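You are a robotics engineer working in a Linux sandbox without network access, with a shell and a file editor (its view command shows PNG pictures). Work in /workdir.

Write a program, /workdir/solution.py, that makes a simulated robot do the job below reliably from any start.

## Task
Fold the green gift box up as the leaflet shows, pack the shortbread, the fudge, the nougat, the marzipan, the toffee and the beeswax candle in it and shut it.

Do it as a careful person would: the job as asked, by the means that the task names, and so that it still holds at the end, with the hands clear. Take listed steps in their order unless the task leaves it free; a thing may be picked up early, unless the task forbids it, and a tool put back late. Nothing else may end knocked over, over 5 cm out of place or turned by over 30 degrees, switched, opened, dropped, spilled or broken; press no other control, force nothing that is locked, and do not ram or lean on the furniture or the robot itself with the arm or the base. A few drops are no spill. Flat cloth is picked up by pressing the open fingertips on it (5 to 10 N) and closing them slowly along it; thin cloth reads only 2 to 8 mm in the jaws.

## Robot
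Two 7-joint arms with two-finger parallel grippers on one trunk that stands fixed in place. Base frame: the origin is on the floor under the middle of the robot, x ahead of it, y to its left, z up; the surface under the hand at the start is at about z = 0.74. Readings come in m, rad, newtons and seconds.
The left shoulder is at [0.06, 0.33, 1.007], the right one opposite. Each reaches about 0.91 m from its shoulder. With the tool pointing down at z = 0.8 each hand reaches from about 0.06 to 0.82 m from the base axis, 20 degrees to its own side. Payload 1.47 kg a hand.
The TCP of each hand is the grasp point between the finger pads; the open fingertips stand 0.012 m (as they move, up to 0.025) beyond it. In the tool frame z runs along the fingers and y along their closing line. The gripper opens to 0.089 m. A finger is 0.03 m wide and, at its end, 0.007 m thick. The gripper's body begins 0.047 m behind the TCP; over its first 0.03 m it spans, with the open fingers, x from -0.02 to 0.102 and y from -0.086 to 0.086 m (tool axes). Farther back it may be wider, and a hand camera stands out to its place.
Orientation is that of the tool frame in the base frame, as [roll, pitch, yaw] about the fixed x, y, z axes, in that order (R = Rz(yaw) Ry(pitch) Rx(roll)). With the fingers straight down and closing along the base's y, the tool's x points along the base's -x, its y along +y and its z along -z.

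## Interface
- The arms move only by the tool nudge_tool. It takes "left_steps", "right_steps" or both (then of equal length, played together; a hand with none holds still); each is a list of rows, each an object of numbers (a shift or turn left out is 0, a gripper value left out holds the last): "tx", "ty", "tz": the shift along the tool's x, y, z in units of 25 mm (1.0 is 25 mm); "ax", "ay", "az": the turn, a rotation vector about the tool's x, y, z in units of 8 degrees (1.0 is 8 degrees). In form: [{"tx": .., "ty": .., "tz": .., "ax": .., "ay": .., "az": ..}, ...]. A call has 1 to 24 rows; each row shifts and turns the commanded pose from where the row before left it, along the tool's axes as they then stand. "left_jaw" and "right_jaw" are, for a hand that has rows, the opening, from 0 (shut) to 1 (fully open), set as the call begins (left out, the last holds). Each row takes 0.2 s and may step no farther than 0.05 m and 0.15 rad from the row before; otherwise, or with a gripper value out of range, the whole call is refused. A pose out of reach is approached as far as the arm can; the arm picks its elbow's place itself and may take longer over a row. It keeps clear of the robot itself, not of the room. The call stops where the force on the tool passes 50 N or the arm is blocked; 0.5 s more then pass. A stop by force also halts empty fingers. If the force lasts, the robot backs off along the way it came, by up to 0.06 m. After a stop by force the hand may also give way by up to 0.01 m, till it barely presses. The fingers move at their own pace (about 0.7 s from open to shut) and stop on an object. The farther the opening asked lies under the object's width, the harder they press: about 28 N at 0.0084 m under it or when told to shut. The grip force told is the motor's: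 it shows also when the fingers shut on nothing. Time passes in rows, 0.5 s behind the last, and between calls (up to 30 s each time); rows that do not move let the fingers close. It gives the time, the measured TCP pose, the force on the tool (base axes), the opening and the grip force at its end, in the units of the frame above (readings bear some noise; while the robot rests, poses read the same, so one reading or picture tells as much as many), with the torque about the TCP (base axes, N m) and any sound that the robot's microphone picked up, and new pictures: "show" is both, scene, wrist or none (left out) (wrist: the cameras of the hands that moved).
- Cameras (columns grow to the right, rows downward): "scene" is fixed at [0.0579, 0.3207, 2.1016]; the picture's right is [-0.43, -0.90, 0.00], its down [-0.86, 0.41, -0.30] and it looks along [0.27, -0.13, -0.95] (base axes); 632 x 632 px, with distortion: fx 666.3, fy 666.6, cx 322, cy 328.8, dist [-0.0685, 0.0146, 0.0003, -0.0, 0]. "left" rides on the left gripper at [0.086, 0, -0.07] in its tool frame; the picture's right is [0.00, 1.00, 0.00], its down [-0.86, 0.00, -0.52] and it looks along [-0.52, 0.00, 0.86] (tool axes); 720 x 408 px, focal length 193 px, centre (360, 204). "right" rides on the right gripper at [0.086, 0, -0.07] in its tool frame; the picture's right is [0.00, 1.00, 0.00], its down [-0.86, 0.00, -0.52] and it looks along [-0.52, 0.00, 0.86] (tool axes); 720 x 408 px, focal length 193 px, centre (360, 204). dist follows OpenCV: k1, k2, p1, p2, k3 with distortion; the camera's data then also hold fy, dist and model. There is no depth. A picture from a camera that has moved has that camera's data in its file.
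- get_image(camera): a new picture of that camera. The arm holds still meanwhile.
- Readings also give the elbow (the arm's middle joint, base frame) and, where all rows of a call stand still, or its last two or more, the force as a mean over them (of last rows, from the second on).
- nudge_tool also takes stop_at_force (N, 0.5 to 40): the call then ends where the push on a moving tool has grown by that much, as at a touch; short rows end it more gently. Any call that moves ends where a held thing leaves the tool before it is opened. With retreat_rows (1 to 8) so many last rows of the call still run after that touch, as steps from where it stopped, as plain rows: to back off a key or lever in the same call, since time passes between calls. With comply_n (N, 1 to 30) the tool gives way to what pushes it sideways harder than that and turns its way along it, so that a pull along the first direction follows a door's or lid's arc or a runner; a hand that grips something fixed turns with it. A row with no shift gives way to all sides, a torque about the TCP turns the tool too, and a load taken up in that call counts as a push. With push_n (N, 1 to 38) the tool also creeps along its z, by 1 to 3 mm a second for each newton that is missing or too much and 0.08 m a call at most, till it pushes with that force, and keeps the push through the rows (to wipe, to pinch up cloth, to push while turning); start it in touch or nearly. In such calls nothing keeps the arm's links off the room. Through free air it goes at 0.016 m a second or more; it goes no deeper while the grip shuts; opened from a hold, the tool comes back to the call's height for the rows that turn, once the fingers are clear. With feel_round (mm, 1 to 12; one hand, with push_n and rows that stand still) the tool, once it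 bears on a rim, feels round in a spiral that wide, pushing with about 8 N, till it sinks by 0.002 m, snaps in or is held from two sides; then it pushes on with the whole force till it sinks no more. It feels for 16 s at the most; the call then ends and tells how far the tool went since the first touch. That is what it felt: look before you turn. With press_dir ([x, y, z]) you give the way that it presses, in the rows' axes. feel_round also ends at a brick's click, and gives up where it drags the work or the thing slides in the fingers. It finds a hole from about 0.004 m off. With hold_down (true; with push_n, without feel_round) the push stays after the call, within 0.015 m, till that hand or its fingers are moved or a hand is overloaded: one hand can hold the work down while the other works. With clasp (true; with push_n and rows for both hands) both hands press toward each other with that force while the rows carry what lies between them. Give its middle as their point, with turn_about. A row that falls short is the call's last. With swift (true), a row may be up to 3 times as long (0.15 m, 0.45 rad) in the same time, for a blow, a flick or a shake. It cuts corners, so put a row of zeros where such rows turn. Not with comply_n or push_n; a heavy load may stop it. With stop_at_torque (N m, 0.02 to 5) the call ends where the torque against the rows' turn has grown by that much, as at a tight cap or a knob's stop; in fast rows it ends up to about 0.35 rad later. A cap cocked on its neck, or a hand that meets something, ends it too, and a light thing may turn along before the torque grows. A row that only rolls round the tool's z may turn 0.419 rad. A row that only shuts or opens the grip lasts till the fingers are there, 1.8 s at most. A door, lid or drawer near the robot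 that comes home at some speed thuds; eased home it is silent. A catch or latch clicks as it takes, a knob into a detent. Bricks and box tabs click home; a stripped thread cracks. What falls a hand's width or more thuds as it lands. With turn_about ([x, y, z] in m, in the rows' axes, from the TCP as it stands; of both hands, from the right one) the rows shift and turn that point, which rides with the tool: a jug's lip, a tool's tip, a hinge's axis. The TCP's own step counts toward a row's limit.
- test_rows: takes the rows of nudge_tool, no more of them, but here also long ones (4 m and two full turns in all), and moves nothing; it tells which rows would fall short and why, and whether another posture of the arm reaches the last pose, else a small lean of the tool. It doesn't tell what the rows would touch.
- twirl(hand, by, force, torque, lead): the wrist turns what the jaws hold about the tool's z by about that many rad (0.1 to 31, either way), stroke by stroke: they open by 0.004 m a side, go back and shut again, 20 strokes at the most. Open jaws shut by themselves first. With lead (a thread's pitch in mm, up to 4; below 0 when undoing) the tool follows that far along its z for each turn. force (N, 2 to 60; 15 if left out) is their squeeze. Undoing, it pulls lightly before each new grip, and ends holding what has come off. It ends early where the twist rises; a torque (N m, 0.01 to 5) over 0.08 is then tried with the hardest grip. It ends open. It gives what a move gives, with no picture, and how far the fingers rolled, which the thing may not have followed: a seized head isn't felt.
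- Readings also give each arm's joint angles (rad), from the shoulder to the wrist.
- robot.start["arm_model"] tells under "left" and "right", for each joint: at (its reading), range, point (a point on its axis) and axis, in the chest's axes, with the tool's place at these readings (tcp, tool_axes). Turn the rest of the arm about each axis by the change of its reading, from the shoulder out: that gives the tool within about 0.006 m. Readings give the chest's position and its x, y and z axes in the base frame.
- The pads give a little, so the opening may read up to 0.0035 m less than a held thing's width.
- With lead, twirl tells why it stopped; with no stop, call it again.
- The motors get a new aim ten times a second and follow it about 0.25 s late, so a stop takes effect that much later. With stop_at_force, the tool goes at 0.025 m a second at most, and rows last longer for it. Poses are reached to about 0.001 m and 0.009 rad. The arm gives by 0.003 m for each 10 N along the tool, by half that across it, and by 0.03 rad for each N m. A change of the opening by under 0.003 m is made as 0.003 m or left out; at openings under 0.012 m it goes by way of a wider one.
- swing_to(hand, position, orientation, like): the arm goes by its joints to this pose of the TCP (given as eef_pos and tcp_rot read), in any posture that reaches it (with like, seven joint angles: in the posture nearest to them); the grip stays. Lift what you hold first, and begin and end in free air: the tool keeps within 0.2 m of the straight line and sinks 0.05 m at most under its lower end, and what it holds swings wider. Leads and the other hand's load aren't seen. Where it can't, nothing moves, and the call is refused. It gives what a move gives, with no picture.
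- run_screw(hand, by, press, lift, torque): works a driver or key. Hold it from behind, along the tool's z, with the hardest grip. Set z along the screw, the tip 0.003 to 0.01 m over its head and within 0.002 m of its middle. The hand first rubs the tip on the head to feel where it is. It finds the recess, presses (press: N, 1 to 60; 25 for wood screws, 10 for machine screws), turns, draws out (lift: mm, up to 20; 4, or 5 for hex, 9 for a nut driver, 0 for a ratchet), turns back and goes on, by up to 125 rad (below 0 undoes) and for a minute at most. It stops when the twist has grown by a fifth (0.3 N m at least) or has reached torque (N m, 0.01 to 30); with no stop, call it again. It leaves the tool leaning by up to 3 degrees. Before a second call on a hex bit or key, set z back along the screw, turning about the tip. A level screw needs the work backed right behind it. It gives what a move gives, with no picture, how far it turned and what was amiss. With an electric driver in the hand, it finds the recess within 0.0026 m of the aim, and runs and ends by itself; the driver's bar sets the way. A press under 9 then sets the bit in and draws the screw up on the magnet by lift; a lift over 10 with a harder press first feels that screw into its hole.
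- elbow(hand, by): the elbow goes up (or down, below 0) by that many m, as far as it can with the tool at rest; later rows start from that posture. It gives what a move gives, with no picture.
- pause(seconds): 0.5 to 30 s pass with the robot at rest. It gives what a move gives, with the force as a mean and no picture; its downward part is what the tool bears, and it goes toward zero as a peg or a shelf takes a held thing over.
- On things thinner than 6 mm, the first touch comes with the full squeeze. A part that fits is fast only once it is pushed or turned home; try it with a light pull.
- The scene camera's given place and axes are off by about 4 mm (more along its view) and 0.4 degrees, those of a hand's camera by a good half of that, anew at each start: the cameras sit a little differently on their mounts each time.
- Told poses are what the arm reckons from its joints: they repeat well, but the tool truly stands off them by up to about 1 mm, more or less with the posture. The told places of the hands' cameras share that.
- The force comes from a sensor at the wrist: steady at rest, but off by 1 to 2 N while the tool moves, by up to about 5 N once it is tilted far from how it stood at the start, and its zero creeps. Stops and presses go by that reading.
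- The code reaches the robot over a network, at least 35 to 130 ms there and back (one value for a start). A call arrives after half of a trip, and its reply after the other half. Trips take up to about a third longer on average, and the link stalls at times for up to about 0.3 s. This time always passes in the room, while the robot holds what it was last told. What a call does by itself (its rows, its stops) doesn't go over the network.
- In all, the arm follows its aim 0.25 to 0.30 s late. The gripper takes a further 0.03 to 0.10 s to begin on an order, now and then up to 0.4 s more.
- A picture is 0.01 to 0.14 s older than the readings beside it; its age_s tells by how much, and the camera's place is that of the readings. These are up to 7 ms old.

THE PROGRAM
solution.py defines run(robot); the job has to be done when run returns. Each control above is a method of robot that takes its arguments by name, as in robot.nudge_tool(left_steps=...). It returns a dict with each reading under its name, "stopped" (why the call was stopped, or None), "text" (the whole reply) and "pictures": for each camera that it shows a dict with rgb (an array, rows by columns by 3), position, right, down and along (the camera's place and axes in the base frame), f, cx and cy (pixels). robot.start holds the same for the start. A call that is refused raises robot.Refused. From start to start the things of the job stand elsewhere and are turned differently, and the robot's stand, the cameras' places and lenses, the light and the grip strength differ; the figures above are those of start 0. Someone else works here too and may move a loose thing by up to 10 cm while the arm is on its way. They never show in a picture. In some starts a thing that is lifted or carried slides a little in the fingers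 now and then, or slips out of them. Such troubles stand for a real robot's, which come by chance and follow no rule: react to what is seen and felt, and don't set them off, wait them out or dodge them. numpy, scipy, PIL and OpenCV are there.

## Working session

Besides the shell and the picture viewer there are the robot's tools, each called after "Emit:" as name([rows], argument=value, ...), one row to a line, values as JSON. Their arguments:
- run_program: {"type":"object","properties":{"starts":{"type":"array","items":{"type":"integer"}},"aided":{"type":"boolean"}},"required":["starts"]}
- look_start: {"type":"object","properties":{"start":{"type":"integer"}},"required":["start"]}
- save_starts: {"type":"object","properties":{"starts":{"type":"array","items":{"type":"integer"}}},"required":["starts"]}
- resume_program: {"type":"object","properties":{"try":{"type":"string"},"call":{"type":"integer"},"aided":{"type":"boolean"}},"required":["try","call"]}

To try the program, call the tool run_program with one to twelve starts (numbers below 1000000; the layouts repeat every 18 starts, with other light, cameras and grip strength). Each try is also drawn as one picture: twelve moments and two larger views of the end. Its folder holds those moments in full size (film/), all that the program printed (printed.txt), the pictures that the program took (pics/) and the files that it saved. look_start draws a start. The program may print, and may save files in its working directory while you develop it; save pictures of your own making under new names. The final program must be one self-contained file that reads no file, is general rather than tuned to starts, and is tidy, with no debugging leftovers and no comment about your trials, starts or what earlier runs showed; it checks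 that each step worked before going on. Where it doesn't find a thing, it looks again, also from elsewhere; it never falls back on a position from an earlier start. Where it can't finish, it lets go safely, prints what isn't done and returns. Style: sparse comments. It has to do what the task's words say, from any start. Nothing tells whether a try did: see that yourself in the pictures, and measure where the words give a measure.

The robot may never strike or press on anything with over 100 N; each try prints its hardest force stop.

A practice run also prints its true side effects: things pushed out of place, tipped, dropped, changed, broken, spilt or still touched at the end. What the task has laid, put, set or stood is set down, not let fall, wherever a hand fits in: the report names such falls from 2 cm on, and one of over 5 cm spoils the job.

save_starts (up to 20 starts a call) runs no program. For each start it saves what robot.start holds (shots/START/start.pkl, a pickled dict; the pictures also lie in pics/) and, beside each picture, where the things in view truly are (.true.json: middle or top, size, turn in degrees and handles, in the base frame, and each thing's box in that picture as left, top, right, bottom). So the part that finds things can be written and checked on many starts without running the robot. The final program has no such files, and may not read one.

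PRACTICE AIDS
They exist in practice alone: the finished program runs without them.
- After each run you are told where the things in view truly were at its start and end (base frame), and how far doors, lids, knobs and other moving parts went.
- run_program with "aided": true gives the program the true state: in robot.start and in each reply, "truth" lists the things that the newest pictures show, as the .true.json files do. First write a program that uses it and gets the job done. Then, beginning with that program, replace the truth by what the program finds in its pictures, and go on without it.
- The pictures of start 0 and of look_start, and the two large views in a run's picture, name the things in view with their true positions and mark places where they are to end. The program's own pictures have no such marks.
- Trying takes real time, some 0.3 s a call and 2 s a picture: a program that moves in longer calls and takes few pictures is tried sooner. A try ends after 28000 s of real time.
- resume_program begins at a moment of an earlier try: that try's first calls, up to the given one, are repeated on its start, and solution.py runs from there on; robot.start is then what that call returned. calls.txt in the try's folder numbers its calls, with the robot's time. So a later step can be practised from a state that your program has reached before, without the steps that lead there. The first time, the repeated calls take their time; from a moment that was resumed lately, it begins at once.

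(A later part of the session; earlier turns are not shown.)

```bash
cd /workdir; cat src/e_job.py
```

```text
# A point of the crease, the azimuth in which the flap lies from it, its length, and how far it is folded over.
# The tuck is creased only lightly: its spring is what keeps the lid shut.
FLAPS = {'near side': (V(-HALF_U, -0.005, 0), 180, 0.049, 169), 'far side': (V(HALF_U, 0.005, 0), 0, 0.049, 169),
         'near wing': (V(-0.0925, 0.205, 0), 180, 0.04, 169), 'far wing': (V(0.0925, 0.205, 0), 0, 0.04, 169),
         'inner wall': (V(0, -0.128, 0), 270, 0.05, 140), 'tuck': (V(0, 0.269, 0), 90, 0.041, 100)}
SLOTS = {'shortbread': (-0.052, 0.028), 'fudge': (0.002, 0.033), 'nougat': (0.052, 0.027),
         'marzipan': (0.003, -0.03), 'toffee': (-0.0505, -0.032), 'beeswax candle': (0.0535, -0.032)}
FRONT, BACK = V(0, -HALF_V, CARD / 2), V(0, HALF_V, CARD / 2)


def flap_turn(out, cam, skew, tilt):
    return rot(az(out), skew) @ ori(cam, tilt, out)


def pad(M, out, w):
    """The lower corner of the pad that lies towards azimuth out."""
    return V(lowest(M)[0], np.sign(M[:, 1] @ az(out)) * w / 2, tip_ext(w))


class Job(Bench):
    def expect(self, angles):
        for name, angle in angles.items():
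            for full in self.box.names:
                if full.endswith(name):
                    self.box[full] = angle

    def until(self, what, step, *args):
        """Repeat a step till it reports that it has worked."""
        note('STEP', what, args[:1])  # DEV
        mishap, self.spoilt = None, []
        for attempt in range(8):
            try:
                self.doing = what
                if mishap:
                    self.back_off()
                    self.see(*self.creases)
                    if attempt in (2, 5):
                        self.moored.clear()
                if self.sprung():
                    self.box.locked = False
                    self.until('locking the front wall again', self.roll)
                self.doing, mishap = what, None
                self.moor()
                if step(*args):
                    return
            except Stopped as why:
                mishap = why
                self.spoilt.append(self.chosen)
            note('RETRY', str(mishap)[:40])  # DEV
        raise Failed(mishap or 'repeating it does not help')

    def check(self, angles):
        """Look at the creases in work, which should now stand at about these angles."""
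        self.expect(angles)
        self.see(*self.creases)

    def lift_edge(self, h, hinge, out, length, M, rest, force=15, w=0.055):
        """Bear on a flap's cut edge with one pad and take it up along its arc. Returns where its crease was felt."""
        g, o, tip = self.g, az(out), pad(M, out, w)
        inward = lambda a: (M.T @ -radial(out, a)).tolist()

        def arc(goal, rows):
            d = self.at(h, touch) - hinge
            now = np.degrees(np.arctan2(d[2], o @ d))
            load = lambda a: self.axes @ (radial(out, a) * force - radial(out, a + 90) * 4 * np.clip((a - rest) / 15, 0, 1))
            path = [g.loaded(h, self.P(hinge + length * radial(out, a), M, touch), load(a), touch)[0] for a in np.linspace(now, goal, rows + 1)]
            g.move({h: [g.shifted(h, x - path[0]) for x in path[1:]]}, push_n=force, press_dir=inward((now + goal) / 2 - 5))
            self.rep(h, f'a{goal}', touch)  # DEV

        for dip in (0.0009, 0.002, 0.003):
            touch = tip - V(0, 0, length * np.sin(D(rest)))
            p = hinge + o * (length * np.cos(D(rest)) + 0.004) - dip * UP
            g.move({h: landing(self.P(hinge + o * (length + 0.004) + 0.005 * UP, M, tip))}, step=0.025)
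            g.tare(h)
            g.move({h: [self.P(p, M, tip), self.P(p - 0.007 * o, M, tip)]}, step=0.003)
            self.rep(h, 'in', touch)  # DEV
            g.move({h: [g.shifted(h, 0.0003 * k * UP) for k in range(1, 4)]}, push_n=force + 1, press_dir=inward(rest))
            self.rep(h, 'in', touch)  # DEV
            if self.force(h) @ o > 0.4 * force:
                hinge = hinge + o * np.clip(o @ (self.at(h, touch) - hinge) - length + 0.002, -0.003, 0.003) * (rest == 0)
                arc(42, 5)
            bears = self.force(h) @ radial(out, 42) > 0.4 * force and self.at(h, touch)[2] > 0.015
            if bears:
                arc(72, 3)
            p, high = self.at(h, tip), length + 0.012
            g.move({h: [self.P(x, M, tip) for x in (p, V(*p[:2], high) + 0.01 * o, hinge + o * (length + 0.004) + high * UP)]}, step=0.015)
            if bears:
                break
            rest = max(rest, 3)
        return hinge

    def over(self, hinge, out, length, cam, skew, tilt, a):
        """The back of the shut fingers against a flap that stands at angle a."""
        M = flap_turn(out, cam, skew, np.interp(a, (40, 120), (3, tilt)))
        back = V(lowest(M)[0], -np.sign(M[:, 1] @ az(out)) * 0.007, TIP[2])
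        return self.P(hinge + CARD / 2 * (UP + radial(out, a - 90)) + 0.675 * length * radial(out, a), M, back)

    def squash(self, hinge, out, length, cam, skew, tilt):
        M = flap_turn(out, cam, skew, min(tilt, 14))
        return [self.P(hinge + CARD / 2 * UP + r * length * radial(out, a) + n * radial(out, a - 90), M, lowest(M))
                for a, r, n in ((135, 0.65, 0.003), (150, 0.78, 0.0015), (160, 0.82, 0.0015), (169, 0.82, 0.0015))]

    def flap(self, name, spots, least):
        """Fold a flap up and well over, as it springs back."""
        g, (hinge, out, length, most) = self.g, FLAPS[name]
        if self.box['back wall'] > 20:
            self.level('back wall')
        far, self.creases = 135 if most > 150 else most, [name] + [name[:-4] + ear for ear in ('front ear', 'back ear') if 'side' in name]
        ways = []
        for skew, tilt, h, cam in product((0, 12, -12, 24, -24), (25, 13), [OTHER[h] for h in spots], (out + 90, out - 90)):
            M, how = flap_turn(out, cam, skew, 7), (hinge, out, length, cam, skew, tilt)
            edge = hinge + az(out) * (length + 0.004)
            keys = [self.P(p, M, pad(M, out, 0.055)) for p in (edge + 0.06 * UP, edge, hinge + length * radial(out, 85))]
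            keys += [self.over(*how, a) for a in (90, far)] + self.squash(*how)[-1:] * (most > 150)
            ways.append(Way(h, 0.055, keys, how[3:], (abs(skew) + 25 - tilt) / 60 + 0.02 * ((az(cam)[1] > 0.5) == (h == R))))
        way = self.arrange(ways, self.stances(spots), 31)
        h, (cam, skew, tilt) = way.hand, way.detail
        if self.box[name] < 25:
            hinge = self.lift_edge(h, hinge, out, length, flap_turn(out, cam, skew, 7), max(0, self.box[name] - 3))
        M, p, how = flap_turn(out, cam, skew, 3), hinge + az(out) * (length + 0.008), (hinge, out, length, cam, skew, tilt)
        beside = self.P(p + 0.01 * UP, M, V(lowest(M)[0], 0, TIP[2]))
        g.move({h: [self.P(p + (length + 0.011) * UP, M)] * 2 + landing(beside)}, jaw={h: 0}, step=0.02)
        g.move({h: [self.over(*how, a) for a in np.linspace(27, far, 8)]}, step=0.012)
        self.rep(h, 'over')  # DEV
        if most > 150:
            g.move({h: self.squash(*how)}, step=0.005)
            self.rep(h, 'squash', snap=True)  # DEV
        g.wait(2 if most > 150 else 0.5)
        back = [self.over(*how, a) for a in np.linspace(far - 20, 62, 5)]
        g.move({h: back + [raised(back[-1], 0.045)] * 2}, step=0.015)
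        self.check({name: 66, 'wall top': 6} if name == 'inner wall' else dict(zip(self.creases, (0.53 * most, -37, -37))))
        return self.box[name] > least

    def ear_pose(self, su, sv, M, a):
        e = V(-su * np.sin(D(a)), sv * np.cos(D(a)), 0)
        n = V(-su * np.cos(D(a)), -sv * np.sin(D(a)), 0)
        stand = CARD / 2 + 0.015 * abs(M[:, 0] @ n) + 0.007 * abs(M[:, 1] @ n) + max(0, -0.022 * M[:, 2] @ n)
        slant = np.interp(a, (-58, -35), (0.004, 0))
        z = np.interp(a, (40, 100), (0.007, 0.019)) + (M @ (TIP - lowest(M)))[2]
        return self.P(V(su * HALF_U, sv * 0.0733, z) + 0.04 * e - (stand + slant) * n, M)

    def ear(self, su, sv):
        """Sweep an ear round; low down, so that the side does not give way instead."""
        end, out = 'far' if su > 0 else 'near', 90 - 90 * su
        # A back ear that springs back much beyond square digs into the back wall as that rises.
        most = 174 if sv > 0 else 163
        name = f"{end} {'back' if sv > 0 else 'front'} ear"
        self.creases = name, end + ' side'
        ways = []
        for (h, own), to in product(((L, 90), (R, 270)), [out + su * sv * t for t in (0, 35, 70, -30)]):
            for cam, lean in [(own + t, 10) for t in (0, 45, -45, 90, -90)] + [(to + t, 20) for t in (180, 0, 150, 210)]:
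                M = ori(cam, lean, to)
                keys = [self.ear_pose(su, sv, M, a) for a in (-58, -20, 20, 60, 110, most)]
                cost = lean / 200 + 0.05 * (1 - az(cam) @ az(own)) + 0.1 * (1 - az(to) @ az(out + su * sv * 15))
                ways.append(Way(h, 0, [raised(keys[0], 0.06)] + keys + [raised(keys[3], 0.065)], M, cost))
        way = self.arrange(ways, self.stances({L: [(0, 0.05), (0.045, 0.02), (0.04, 0.15)], R: [(0, -0.05), (-0.035, -0.02), (-0.06, -0.115)]}))
        g, h, at = self.g, way.hand, lambda a: self.ear_pose(su, sv, way.detail, a)
        note('ear', su, sv, np.round(split(way.detail)[1]), np.round(np.degrees(split(way.detail)[0])))  # DEV
        g.move({h: landing(at(-58))}, step=0.025)
        g.move({h: [at(a) for a in np.linspace(-38, most, 11)] + [at(most)] * 2}, step=0.018)
        self.rep(h, 'ear')  # DEV
        g.move({h: [at(a) for a in (140, 115, 90, 72)] + [raised(at(72), 0.06)] * 2}, step=0.02)
        self.check({name: 82, end + ' side': self.box[end + ' side'] - 5})
        return self.box[name] > 68

    def front_wall(self):
        """Take the front wall by its creased inner wall and stand it up."""
        g, box, self.creases = self.g, self.box, ('front wall', 'inner wall')
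        first = min(box['front wall'], 60)
        slope = np.clip(first + box['wall top'] + box['inner wall'], 75, 100)

        def grasp(cam, skew, a, r=0.025):
            b = np.interp(a, (first, 91), (slope, 90))
            return self.P(FRONT + 0.0515 * radial(270, a) + r * radial(270, b), flap_turn(270, cam, skew, 90 - b))

        ways = [Way(R, 0.045, [grasp(cam, skew, first, 0.07), grasp(cam, skew, first), grasp(cam, skew, 91)], (cam, skew), abs(skew) / 60)
                for skew in (0, -10, -20, 10) for cam in (0, 180)]
        cam, skew = self.arrange(ways, self.stances({L: [(0, 0.05)]})).detail
        g.move({R: [grasp(cam, skew, first)]}, step=0.02)
        g.grip(R, 0)
        self.rep(R, f'pinch {g.width(R)}')  # DEV
        g.move({R: [grasp(cam, skew, a) for a in np.linspace(first, 91, 8)[1:]]}, step=0.008)
        self.rep(R, 'raised')  # DEV
        g.wait(2)
        M = flap_turn(270, cam, skew, 0)
        g.move({R: [g.cmd[R], self.P(V(0, -0.095, 0.08), M), self.P(V(0, -0.105, 0.115), M)]}, jaw={R: 0.05}, step=0.012)
        self.check({'front wall': 46, 'wall top': 6, 'inner wall': 30})
        return box['front wall'] > 30

    def roll(self):
        """One finger rolls the inner wall over the front ears and down; the other keeps the front wall upright."""
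        if any(map(self.packed, THINGS)):
            raise Failed('the packed things are in the way')
        if self.box['base'] > 8:
            self.level('base')
        g, box, w, self.creases = self.g, self.box, 0.043, ('front wall', 'inner wall')
        approach = (-0.145, 0.115, 20), (-0.14, 0.072, 30), (-0.118, 0.072, 35), (-0.092, 0.078, 38), (-0.062, 0.076, 40)
        if sum(box[name] for name in SPRUNG) > 132:
            approach = (-0.12, 0.115, 20), (-0.1, 0.06, 38), (-0.08, 0.058, 40), (-0.066, 0.059, 40), (-0.054, 0.063, 40)

        def path(cam, skew):
            turns = [(V(0, v, z), flap_turn(270, cam, skew, tilt)) for v, z, tilt in approach + (
                (-0.0425, 0.065, 34), (-0.0405, 0.052, 25), (-0.046, 0.038, 11), (-0.053, 0.0305, 0))]
            return [self.P(p, M, pad(M, 90, w) * (0, 1, 1)) for p, M in turns]

        ways = [Way(R, w, path(cam, skew), (cam, skew), abs(skew) / 60) for skew in (0, -10, -20, 10) for cam in (0, 180)]
        cam, skew = self.arrange(ways, self.stances({L: [(0, 0.05)]})).detail
        M, way = flap_turn(270, cam, skew, 0), path(cam, skew)
        g.move({R: way[:2]})
        g.move({R: way[2:5]}, step=0.008)
        # The crease yields slowly; till it has, the fingertip gives way instead.
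        for ease in [[]] + [way[7:3:-1]] * 3:
            g.move({R: ease + way[5:6]}, step=0.008)
            g.move({R: way[6:]}, step=0.002)
            self.rep(R, 'roll', pad(M, 90, w) * (0, 1, 1), snap=True)  # DEV
            if self.at(R, pad(M, 90, w) * (0, 1, 1))[2] < 0.0365:
                break
        for v, z, jaw in ((-0.069, 0.026, 0.03), (-0.0705, 0.022, 0.021), (-0.0725, 0.02, 0.013), (-0.0734, 0.02, 0)):
            self.straddle(V(0, v, z), M, jaw)
        latched = g.width(R) < 0.022 and self.latch(M, ori(cam, 12, 180))
        g.grip(R, 0.04)
        g.move({R: [g.shifted(R, 0.085 * UP)] * 2})
        self.check(LOCKED if latched else dict(zip(LOCKED, (51, 8, 61, 82, 85))))
        box.locked = bool(box['front wall'] > 80 and box['wall top'] + box['inner wall'] > 150)
        if box.locked:
            self.expect(LOCKED)
        return box.locked

    def straddle(self, p, M, jaw):
        self.g.move({R: [self.P(p, M, V(0, 0, tip_ext(jaw)))] * 3}, jaw={R: jaw}, step=0.01)
        self.rep(R, f"w {jaw} {self.g.width(R)} {self.g.last['right_finger_force']}", snap=jaw == 0)  # DEV
        return self.g.last['text'].count('click')

    def latch(self, upright, M):
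        """The right hand squeezes the double wall at its foot again and again while the left bears on its top, till the tabs click."""
        g = self.g
        self.straddle(V(0, -0.069, 0.022), upright, 0.02)
        for v, jaw in ((-0.069, 0.02), (-0.0725, 0), (-0.0725, 0.0125)):
            self.straddle(V(-0.05, v, 0.011), M, jaw)
        self.let_go()
        self.expect({'front wall': 90, 'wall top': 55, 'inner wall': 121, 'front ear': 90, 'side': 88})
        views = self.pictures()
        state = self.eyes.track(self.box.state, views, ())
        self.seen((), views, state)  # DEV
        self.box.state = state
        poses = [self.P(V(0.08, -0.0715, 0.05), N, lowest(N))
                 for N in (ori(to + cam, lean, to) for to, lean, cam in product((10, 30, 55, 80), (25, 33), (0, 60, -60, 90, -90)))]
        pose = self.go([Way(L, 0, [raised(p, 0.03), p], p, 0.01 * i) for i, p in enumerate(poses)], R).detail
        g.move({L: landing(raised(pose, 0.008))})
        g.tare(L)
        clicks = 0
        for down, inward in ((0.003, 0.001), (0.008, 0.003), (0.012, 0.005), (0.015, 0.006), (0.018, 0.007), (0.021, 0.008)):
            g.move({L: [(pose[0] + self.axes @ V(0, inward, -down), pose[1])]}, step=0.003)
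            self.rep(L, f'press {down}', lowest(pose[1]))  # DEV
            clicks += g.last['text'].count('click')
            if g.wrench(L)[2] > 31:
< truncated lines 259-302 >
...e tray on to the table, so that the other rises. The tray is pressed on its double wall, which seats that."""
        g, self.creases, tray = self.g, ('base', 'back wall'), half == 'base'
        h, out, far, high, force = (R, 270, 0.1503, 0.0494, 36 if self.box.locked else 5) if tray else (L, 90, 0.125, 0.0015, 5)
        self.withdraw(OTHER[h])
        at = lambda M, a, gap=0: self.P(BACK + far * radial(out, a) + (high + gap) * radial(out, a + 90), M)
        turns = [(ori(out + cam, lean, out), lean / 30 + abs(cam) / 900) for lean in (0, 8, 16) for cam in (0, -45, 45)]
        tipped, bend = self.box[half], self.box['base'] + self.box['back wall']
        M = self.go([Way(h, 0, [at(M, tipped, 0.03), at(M, tipped * (not tray))], M, cost) for M, cost in turns]).detail
        self.confirm()
        g.move({h: [at(M, a, 0.005) for a in np.linspace(tipped, 0, 5)]}, step=0.012)
        g.move({h: [at(M, 0), g.loaded(h, at(M, 0, -0.001), force * UP, TIP)]}, step=0.004)
        self.rep(h, 'ridge', snap=True)  # DEV
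        g.move({h: [at(M, 0)] + [at(M, 0, 0.06)] * 2})
        self.check({'base': bend * (not tray), 'back wall': bend * tray})
        return self.box[half] < 8 and self.box['front wall'] > 80

    def grasps(self, name, views, bumps):
        """Ways to take a thing from where it lies to its slot. Where no view shows the table through it, space may be taken up."""
        g, thing, slot, ways = self.g, self.things[name], self.slot(name), []
        solid = np.vstack([self.box.outline()] + [t.outline() for other, t in self.things.items() if other != name])
        solid = np.vstack([solid - dz * UP for dz in (0, 0.02, 0.04)])
        solid = solid[solid[:, 2] > TABLE + 0.006]
        around = thing.middle + np.mgrid[-0.12:0.121:0.008, -0.12:0.121:0.008, 0.012:0.11:0.012].reshape(3, 1, -1).T
        unseen = around[~np.any([view.clear(around) for view in views], 0) & (thing.beside(around) > 0.008)]
        for turn, shift in product(range(0, 360, 30 if thing.round else 90), V(0, 1, -1) * (0.005 if thing.round else 0.01)):
            lengthwise, cam = turn % 180 == 90 and not thing.round, thing.yaw + turn
            size = thing.size[0 if lengthwise else 1]
            for lean, to in ((0, 0), (12, cam), (12, cam + 180), (20, cam + 180), (10, cam + 90), (10, cam - 90)):
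                def over(target, way):
                    M = ori(way, lean, to + way - cam)
                    p = target.middle + shift * az(way) - M @ V(0, 0, tip_ext(size))
                    return V(*p[:2], target.middle[2] + 0.0025 - M[2] @ lowest(M, size)), M

                pick = over(thing, cam)
                gap = beside_gripper(pick, size, solid).min()
                w = size + np.clip(gap, 0.007, 0.018)
                cost = (0.1 * lengthwise + 12 * abs(shift) + lean / 100 + abs(pick[1][2, 1]) + (max(0, 0.012 - gap) / 0.011) ** 2
                        + 0.12 * np.sqrt((beside_gripper(pick, w, unseen) < 0.003).sum()) + sum(0.8 * (pick[1][:, 1] @ y) ** 6 for y in bumps))
                for end in slot.yaw + V(180, 0) + 90 * lengthwise:
                    place = over(slot, end)
                    tight = 60 * max(0, 0.004 - beside_gripper(place, size, solid).min())
                    ways += [Way(h, w, [raised(pick, 0.065), pick], (size, place), cost + tight + extra - 0.04 * az(own) @ (az(cam) + az(end)))
                             for h, own, extra in ((R, 270, 0.08), (L, 90, 0.33))]
        rated = []
        for way in sorted(ways, key=lambda w: w.cost):
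            if len(rated) == 40:
                break
            score = g.glance(way.hand, way.keys, way.jaw)[0] > 0.1 and g.glance(way.hand, [raised(way.detail[1], 0.062), way.detail[1]], way.jaw)[0]
            if score > 0.15:
                twist = np.ptp([g.arm[way.hand].solve(pose, g.joints(way.hand))[6] for pose in (way.keys[0], raised(way.detail[1], 0.062))])
                rated.append(way._replace(cost=way.cost + 1 - score + 0.04 * twist))
        return rated

    def slot(self, name):
        return self.things[name]._replace(middle=self.centre + self.axes @ V(*SLOTS[name], CARD), yaw=self.box.state[2] + 90)

    def spot(self, name, views, expected, gap, span=0.025):
        """Look closely at a thing; tells whether it lies as expected."""
        thing = self.eyes.find(name, views, expected.middle, span)
        self.spotted(name, views, thing)  # DEV
        if thing.score > 0.42:
            self.things[name] = thing
        return thing.score > 0.42 and thing.near(expected, gap)

    def seek(self, name):
        """Look down on where a thing was last, and if need be all over the table. Returns the views."""
        places, views = [self.centre + V(x, y, 0) for x, y in ((0, -0.25), (0, 0), (0.08, -0.4), (-0.1, -0.3))], []
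        last = self.things.get(name)
        for place in [last.middle] + places if last else places:
            for shift in (V(0, -0.03, 0), V(0.11, 0.05, 0)):
                self.look_down(R, place + shift, 0.19, -75)
                views += self.pictures([R])
            self.things.pop(name, None)
            self.find_things([other for other in THINGS if not self.packed(other)], views[-2:])
            if last and name not in self.things:
                self.spot(name, views[-2:], last, 0, 0.055)
            if name in self.things:
                return views
        raise Stopped(f'the {name} is not found')

    def pack(self, name, bumps):
        g, self.creases = self.g, ['back wall']
        views = self.seek(name)
        there = self.things[name].near(self.slot(name), 0.012)
        if there and (name != self.fallen or len(bumps) > 1):
            return True
        self.take_stock()
        planned, box, ways = self.things[name], self.box.state[:3].copy(), self.grasps(name, views, bumps)
        if self.packed(name) and not there and all(way.cost > 1.6 for way in ways):
            return self.drag(name) and name != self.fallen
        way = self.go(ways)
        h, (size, place), (p, M) = way.hand, way.detail, way.keys[1]
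        for height, step in ((0.028, 0.02), (0, 0.005)):
            if not self.packed(name) and not self.spot(name, self.pictures([h]), planned, 0.012):
                return False
            thing = self.things[name]
            turn = rot(UP, (thing.yaw - planned.yaw + 90) % 180 - 90)
            pose = V(*thing.middle[:2], TABLE + CARD * self.packed(name) + height) + turn @ (p - planned.middle), turn @ M
            if g.move({h: [pose] * 2}, step=step, stop_at_force=8):
                bumps.append(M[:, 1])
                # A thing that is hemmed in is taken with the very tips of the fingers, which are thinner.
                if len(bumps) < 3 or g.pose(h)[0][2] > p[2] + 0.01:
                    return False
        for w in np.arange(size - 0.005, 0.01, -0.005)[:4]:
            g.grip(h, w)
            self.rep(h, f"grip {size} {g.width(h)} {g.last[h + '_finger_force']}")  # DEV
            if self.holds(h, 7):
                break
        else:
            raise Stopped('the fingers shut on nothing')
        g.carrying, self.fallen, size = h, name, g.width(h)
        del self.things[name]
        carried = (not g.move({h: [g.shifted(h, 0.065 * UP)]}, step=0.02) and self.holds(h)
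                   and self.go([Way(h, g.jaw[h], self.entry(place), None, 0)]) and self.holds(h) and self.set_down(h, place, box))
        g.carrying, self.fallen = None, None if carried else name
        g.grip(h, size + 0.009)
        p, M = g.cmd[h]
        g.move({h: [(V(*p[:2], TABLE + 0.11), M)] * 2}, step=0.02)
        self.things[name] = thing._replace(middle=V(*p[:2], TABLE))
        return carried and self.spot(name, self.pictures([h]), self.slot(name), 0.012)

    def drag(self, name):
        """Where the fingers have no room beside a thing in the tray, slide it to its slot with their tips on its top."""
        g, thing, slot = self.g, self.things[name], self.slot(name)
        turn = 0 if thing.round else (slot.yaw - thing.yaw + 90) % 180 - 90
        on = lambda t, cam, gap=0: (V(*t.middle[:2], TABLE + CARD + t.size[2] + TIP[2] + gap), ori(cam))
        way = self.go([Way(R, 0, [on(thing, cam, 0.06), on(thing, cam), on(slot, cam + turn), on(slot, cam + turn, 0.065)], None, 0.05 * az(cam)[1])
                       for cam in thing.yaw + V(0, 90, 180, 270)])
        if g.move({R: [raised(way.keys[1], 0.003)]}, step=0.01, stop_at_force=4):
            raise Stopped(f'the {name} does not lie flat')
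        g.move({R: [g.loaded(R, pose, 5 * UP, TIP) for pose in way.keys[1:3]]}, step=0.004)
        g.move({R: way.keys[2:3] * 2 + way.keys[3:] * 2}, step=0.02)
        return self.spot(name, self.pictures([R]), slot, 0.012)

    def entry(self, place):
        """The way in over the front wall. It sinks as soon as it can, so that a thing that slips has not far to fall."""
        (p, M), v = place, self.local(place[0] + place[1] @ TIP)[1]
        stages = [(-0.12, 0.062)] + [(min(v, -0.015), 0.062)] * 2 + [(v, 0.028)]
        return [(p + self.axes @ V(0, to - v, z), M) for to, z in stages]

    def set_down(self, h, place, box):
        g = self.g
        self.see()
        turn = rot(UP, self.box.state[2] - box[2])
        place = self.centre + turn @ (place[0] - V(*box[:2], TABLE)), turn @ place[1]
        if g.move({h: self.entry(place)}, step=0.03):
            return False
        # An early touch may be that of a finger on a wall.
        high, inward = 0.028, self.axes @ V(0, -0.005 * np.sign(self.at(h)[1]), 0)
        for p in (place[0], place[0] + inward):
            g.move({h: [(p + z * UP, place[1]) for z in (high, 0.008, 0.004, 0.002, 0)]}, step=0.004, stop_at_force=5)
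            self.rep(h, f"set {g.width(h)} {g.last[h + '_finger_force']}")  # DEV
            high = g.pose(h)[0][2] - p[2]
            if high < 0.01:
                break
        return self.holds(h)

    def shut(self):
        """The left hand swings the lid over and cradles it while the right leads the tuck in behind the front wall."""
        g, w, self.creases = self.g, 0.085, ('back wall', 'lid', 'tuck')
        if self.closed():
            return True
        now = self.box['back wall'], min(self.box['lid'], 55)

        def behind(N, wall, lid, along, gap=0):
            p = BACK + 0.0483 * radial(90, wall) + along * radial(90, wall + lid) + (CARD / 2 + gap) * radial(90, wall + lid - 90)
            return self.P(p, N, V(0, -np.sign(N[1, 1]) * (w / 2 + 0.005), tip_ext(w)))

        def cradle(N, z, v=0.079):
            return self.P(V(0, v, z), N, V(0, np.sign(N[1, 1]) * w / 2, tip_ext(w)))

        def swing(N):
            stages = ((45, 1, 0.13, 0.012), (60, 4, 0.125, 0.004), (75, 8, 0.12), (90, 12, 0.11), (90, 25, 0.1), (90, 42, 0.09), (90, 55, 0.085))
            approach = [(*now, np.interp(sum(now), (60, 145), (along, 0.085)), gap) for along, gap in ((0.19, 0.05), (0.13, 0.03), (0.13, 0.025))]
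            return [behind(N, *a) for a in approach + [s for s in stages if sum(s[:2]) > sum(now)]]

        ways = [Way(L, w, [raised(swing(N)[0], 0.05)] + swing(N) + [cradle(N, 0.024)], N, 0) for N in (ori(0, 30, 90), ori(180, 30, 90))]
        N = self.arrange(ways, {R: [((0, -0.0974, 0.04), ori(270, 30, 270))]}, 11).detail
        g.move({L: swing(N)[:2]}, step=0.02)
        g.move({L: swing(N)[2:]}, step=0.012)
        self.rep(L, 'pushed', snap=True)  # DEV
        g.move({L: [cradle(N, 0.052, 0.083), cradle(N, 0.041)]}, step=0.005)
        self.rep(L, 'cradle', snap=True)  # DEV
        at = lambda v, z: self.P(V(0, v, z), ori(270, 8, 270), V(-0.015, 0, TIP[2]))
        (p, M), self.held = g.pose(R), None
        g.move({R: [(p + self.axes @ d, M) for d in (V(0, 0, 0), V(0, -0.004, 0.002), V(0, -0.025, 0.005))] + [at(-0.105, 0.085)]}, step=0.008)
        self.rep(R, 'outside', snap=True)  # DEV
        g.move({R: [at(-0.092, 0.083), at(-0.083, 0.068), at(-0.075, 0.06), at(-0.0625, 0.056)]}, step=0.005)
        self.rep(R, 'tucked', snap=True)  # DEV
        g.move({L: [cradle(N, 0.024)]}, step=0.004)
        self.rep(L, 'down', snap=True)  # DEV
        g.move({R: [at(-0.085, 0.056), at(-0.085, 0.095), at(-0.045, 0.095), at(-0.045, 0.075)]}, step=0.01)
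        self.expect({'back wall': 88, 'lid': 91, 'tuck': 87, 'back ear': 90})
        g.move({R: [at(-0.045, 0.05)]}, step=0.002)
        self.rep(R, 'home', snap=True)  # DEV
        g.move({L: [g.shifted(L, self.axes @ V(0, 0.02, 0.07))]}, step=0.015)
        g.move({R: [g.shifted(R, self.axes @ V(0, -0.04, 0.07))]}, step=0.015)
        g.wait(3)
        self.see(*self.creases)
        return self.closed()

    def closed(self):
        return self.box['back wall'] + self.box['lid'] > 176

    def fold(self):
        base = {L: [(0.045, 0.02), (0, 0.05)], R: [(-0.035, -0.02), (0, -0.05)]}
        lid = {L: [(0, 0.2), (0.03, 0.2), (0.04, 0.24)], R: [(0, 0.17), (-0.03, 0.17), (0.03, 0.17)]}
        for h, spot in ((L, (0, 0.2, CARD)), (R, (-0.06, -0.11, CARD))):
            self.until('feeling for the card', self.gauge, h, spot)
        self.until('folding the near side', self.flap, 'near side', base, 78)
        self.until('folding the far side', self.flap, 'far side', base, 78)
        for su, sv in ((1, 1), (-1, 1), (-1, -1), (1, -1)):
            self.until('folding an ear', self.ear, su, sv)
        self.until('creasing the inner wall', self.flap, 'inner wall', {L: [(0, 0.05)]}, 45)
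        self.until('raising the front wall', self.front_wall)
        self.until('locking the front wall', self.roll)
        self.until('seating the front wall', self.level, 'base')
        self.until('creasing the back wall', self.back_wall)
        for name, least in (('far wing', 84), ('near wing', 84), ('tuck', 30)):
            self.until(f'folding the {name}', self.flap, name, lid, least)
        self.until('setting the tray down', self.level, 'base')

    def fill(self):
        missing = list(THINGS)
        for _ in range(3):
            for name in missing:
                self.until(f'packing the {name}', self.pack, name, [])
            self.look_down(R, self.centre + self.axes @ V(0, 0.06, 0), 0.17)
            views = self.pictures([R])
            missing = [name for name in THINGS if not self.spot(name, views, self.slot(name), 0.018)]
            if not missing:
                return
        raise Failed('not seen in the box: ' + ', '.join(missing))

    def withdraw(self, *hands):
        self.let_go()
        for h in hands:
            self.go([Way(h, self.g.jaw[h], [self.g.park(h)], None, 0)])


def run(robot):
    job = Job(robot)
    try:
        job.survey()
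        job.fold()
        job.fill()
        job.until('shutting the lid', job.shut)
        job.withdraw(L, R)
        note('DONE')  # DEV
    except (Failed, robot.Refused) as why:
        note('FAILED', why)  # DEV
        print(f'Not done: {job.doing} and all that follows ({why}).')
        with suppress(Failed, robot.Refused):
            job.back_off()
```

View /workdir/runs/070_start214/film.png

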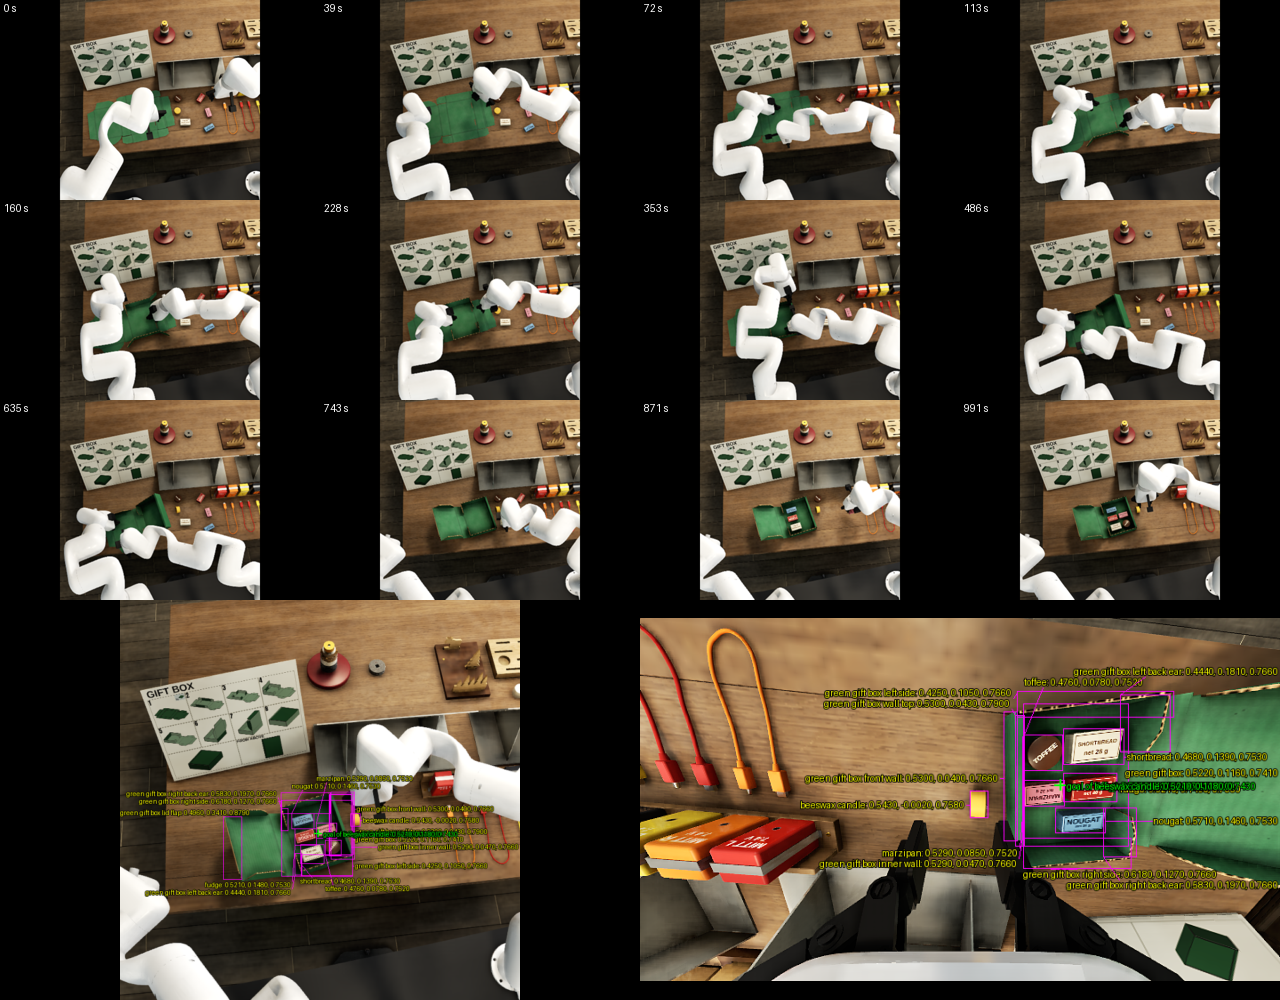

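```bash
cd /workdir; ls runs/070_start214/pics | head -20; python dev/mont.py $(python dev/pic.py 070_start214 5 433 537 539) -c 2 -s 1.0; sed -n 255,305p src/e_job.py
```

```text
000_left.json
000_left.png
000_right.json
000_right.png
000_scene.json
000_scene.png
006_left.json
006_left.png
007_right.json
007_right.png
011_left.json
011_left.png
012_right.json
012_right.png
016_left.json
016_left.png
017_right.json
017_right.png
020_left.json
020_left.png
            g.move({L: [(pose[0] + self.axes @ V(0, inward, -down), pose[1])]}, step=0.003)
            self.rep(L, f'press {down}', lowest(pose[1]))  # DEV
            clicks += g.last['text'].count('click')
            if g.wrench(L)[2] > 31:
                break
        for _ in range(6):
            done = clicks > 1
            clicks += self.straddle(V(-0.05, -0.0715, 0.011), M, 0.016) + self.straddle(V(-0.05, -0.073, 0.011), M, 0)
            self.rep(L, 'L', lowest(pose[1]))  # DEV
            if done:
                break
        self.straddle(V(-0.05, -0.0725, 0.011), M, 0.016)
        borne = g.wrench(L)[2] > 15
        g.move({L: [pose, raised(pose, 0.05)]})
        return clicks > 0 or borne

    def back_wall(self):
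        """Crease the back wall by tipping the tray up over it; the tray stays tipped and the lid flat."""
        for su, name in ((-1, 'near back ear'), (1, 'far back ear')):
            if self.box[name] < 76:
                self.until('folding an ear again', self.ear, su, 1)
        if self.box['back wall'] > 20:
            self.level('back wall')
        g, box, corner, self.creases = self.g, self.box, V(-0.015, 0, TIP[2]), ('base', 'back wall')
        first = box['base'] + box['back wall']
        first *= first > 8

        def at(M, a, gap=0):
            heel = max(0, -0.03 * M[:, 0] @ radial(270, a))
            return self.P(BACK + (0.1551 + heel + gap) * radial(270, a) + 0.033 * radial(270, a + 90), M, corner)

        turns = [(ori(270, lean, 270), cost) for lean, cost in ((20, 0), (12, 0.2), (28, 0.2))]
        ways = [Way(R, 0, [raised(at(M, 0, 0.008), 0.05)] + [at(M, a) for a in (0, 30, 60, 93)], M, cost) for M, cost in turns]
        stances = [((0, 0.112, CARD), ori(90 + cam, 33, 90 + off)) for cam, off in ((0, 0), (0, 20), (0, -20), (30, 0), (-30, 0))]
        M = self.arrange(ways, {L: stances}, 28).detail
        bear = lambda a: g.loaded(R, at(M, a), self.axes @ radial(270, a) * 9, corner)
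        g.move({R: [at(M, first, 0.008), at(M, first, 0.002)]}, step=0.02)
        g.move({R: [bear(first)]}, step=0.003)
        self.rep(R, 'bear', corner)  # DEV
        g.move({R: [bear(a) for a in np.linspace(first, 91, 20)]})
        self.rep(R, 'tipped', corner, snap=True)  # DEV
        g.wait(2)
        g.move({R: [at(M, a, -0.001) for a in (80, 65, 50)] + [at(M, 45, 0.02)] + [raised(at(M, 45, 0.02), 0.04)] * 2}, step=0.02)
        self.check({'base': 38, 'back wall': 0})
        return box['base'] > 25

    def level(self, half):
        """Press the lid or the tray on to the table, so that the other rises. The tray is pressed on its double wall, which seats that."""
        g, self.creases, tray = self.g, ('base', 'back wall'), half == 'base'
        h, out, far, high, force = (R, 270, 0.1503, 0.0494, 36 if self.box.locked else 5) if tray else (L, 90, 0.125, 0.0015, 5)
        self.withdraw(OTHER[h])
```

View /workdir/pics/m.png

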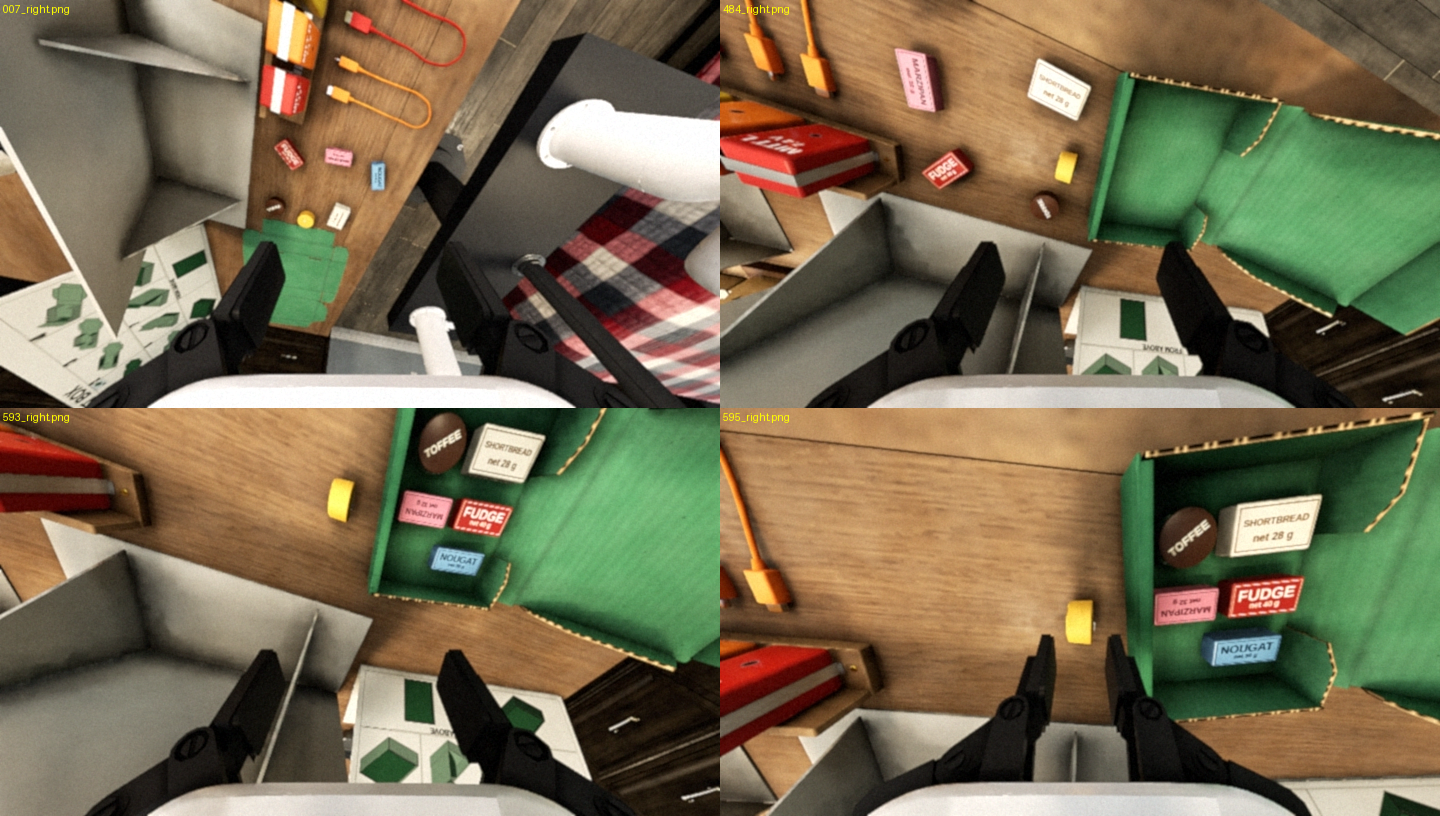

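Emit:
save_starts(starts=[214])

```text
shots/214: start.pkl, pics/000_scene.true.json, pics/000_right.true.json, pics/000_left.true.json
```

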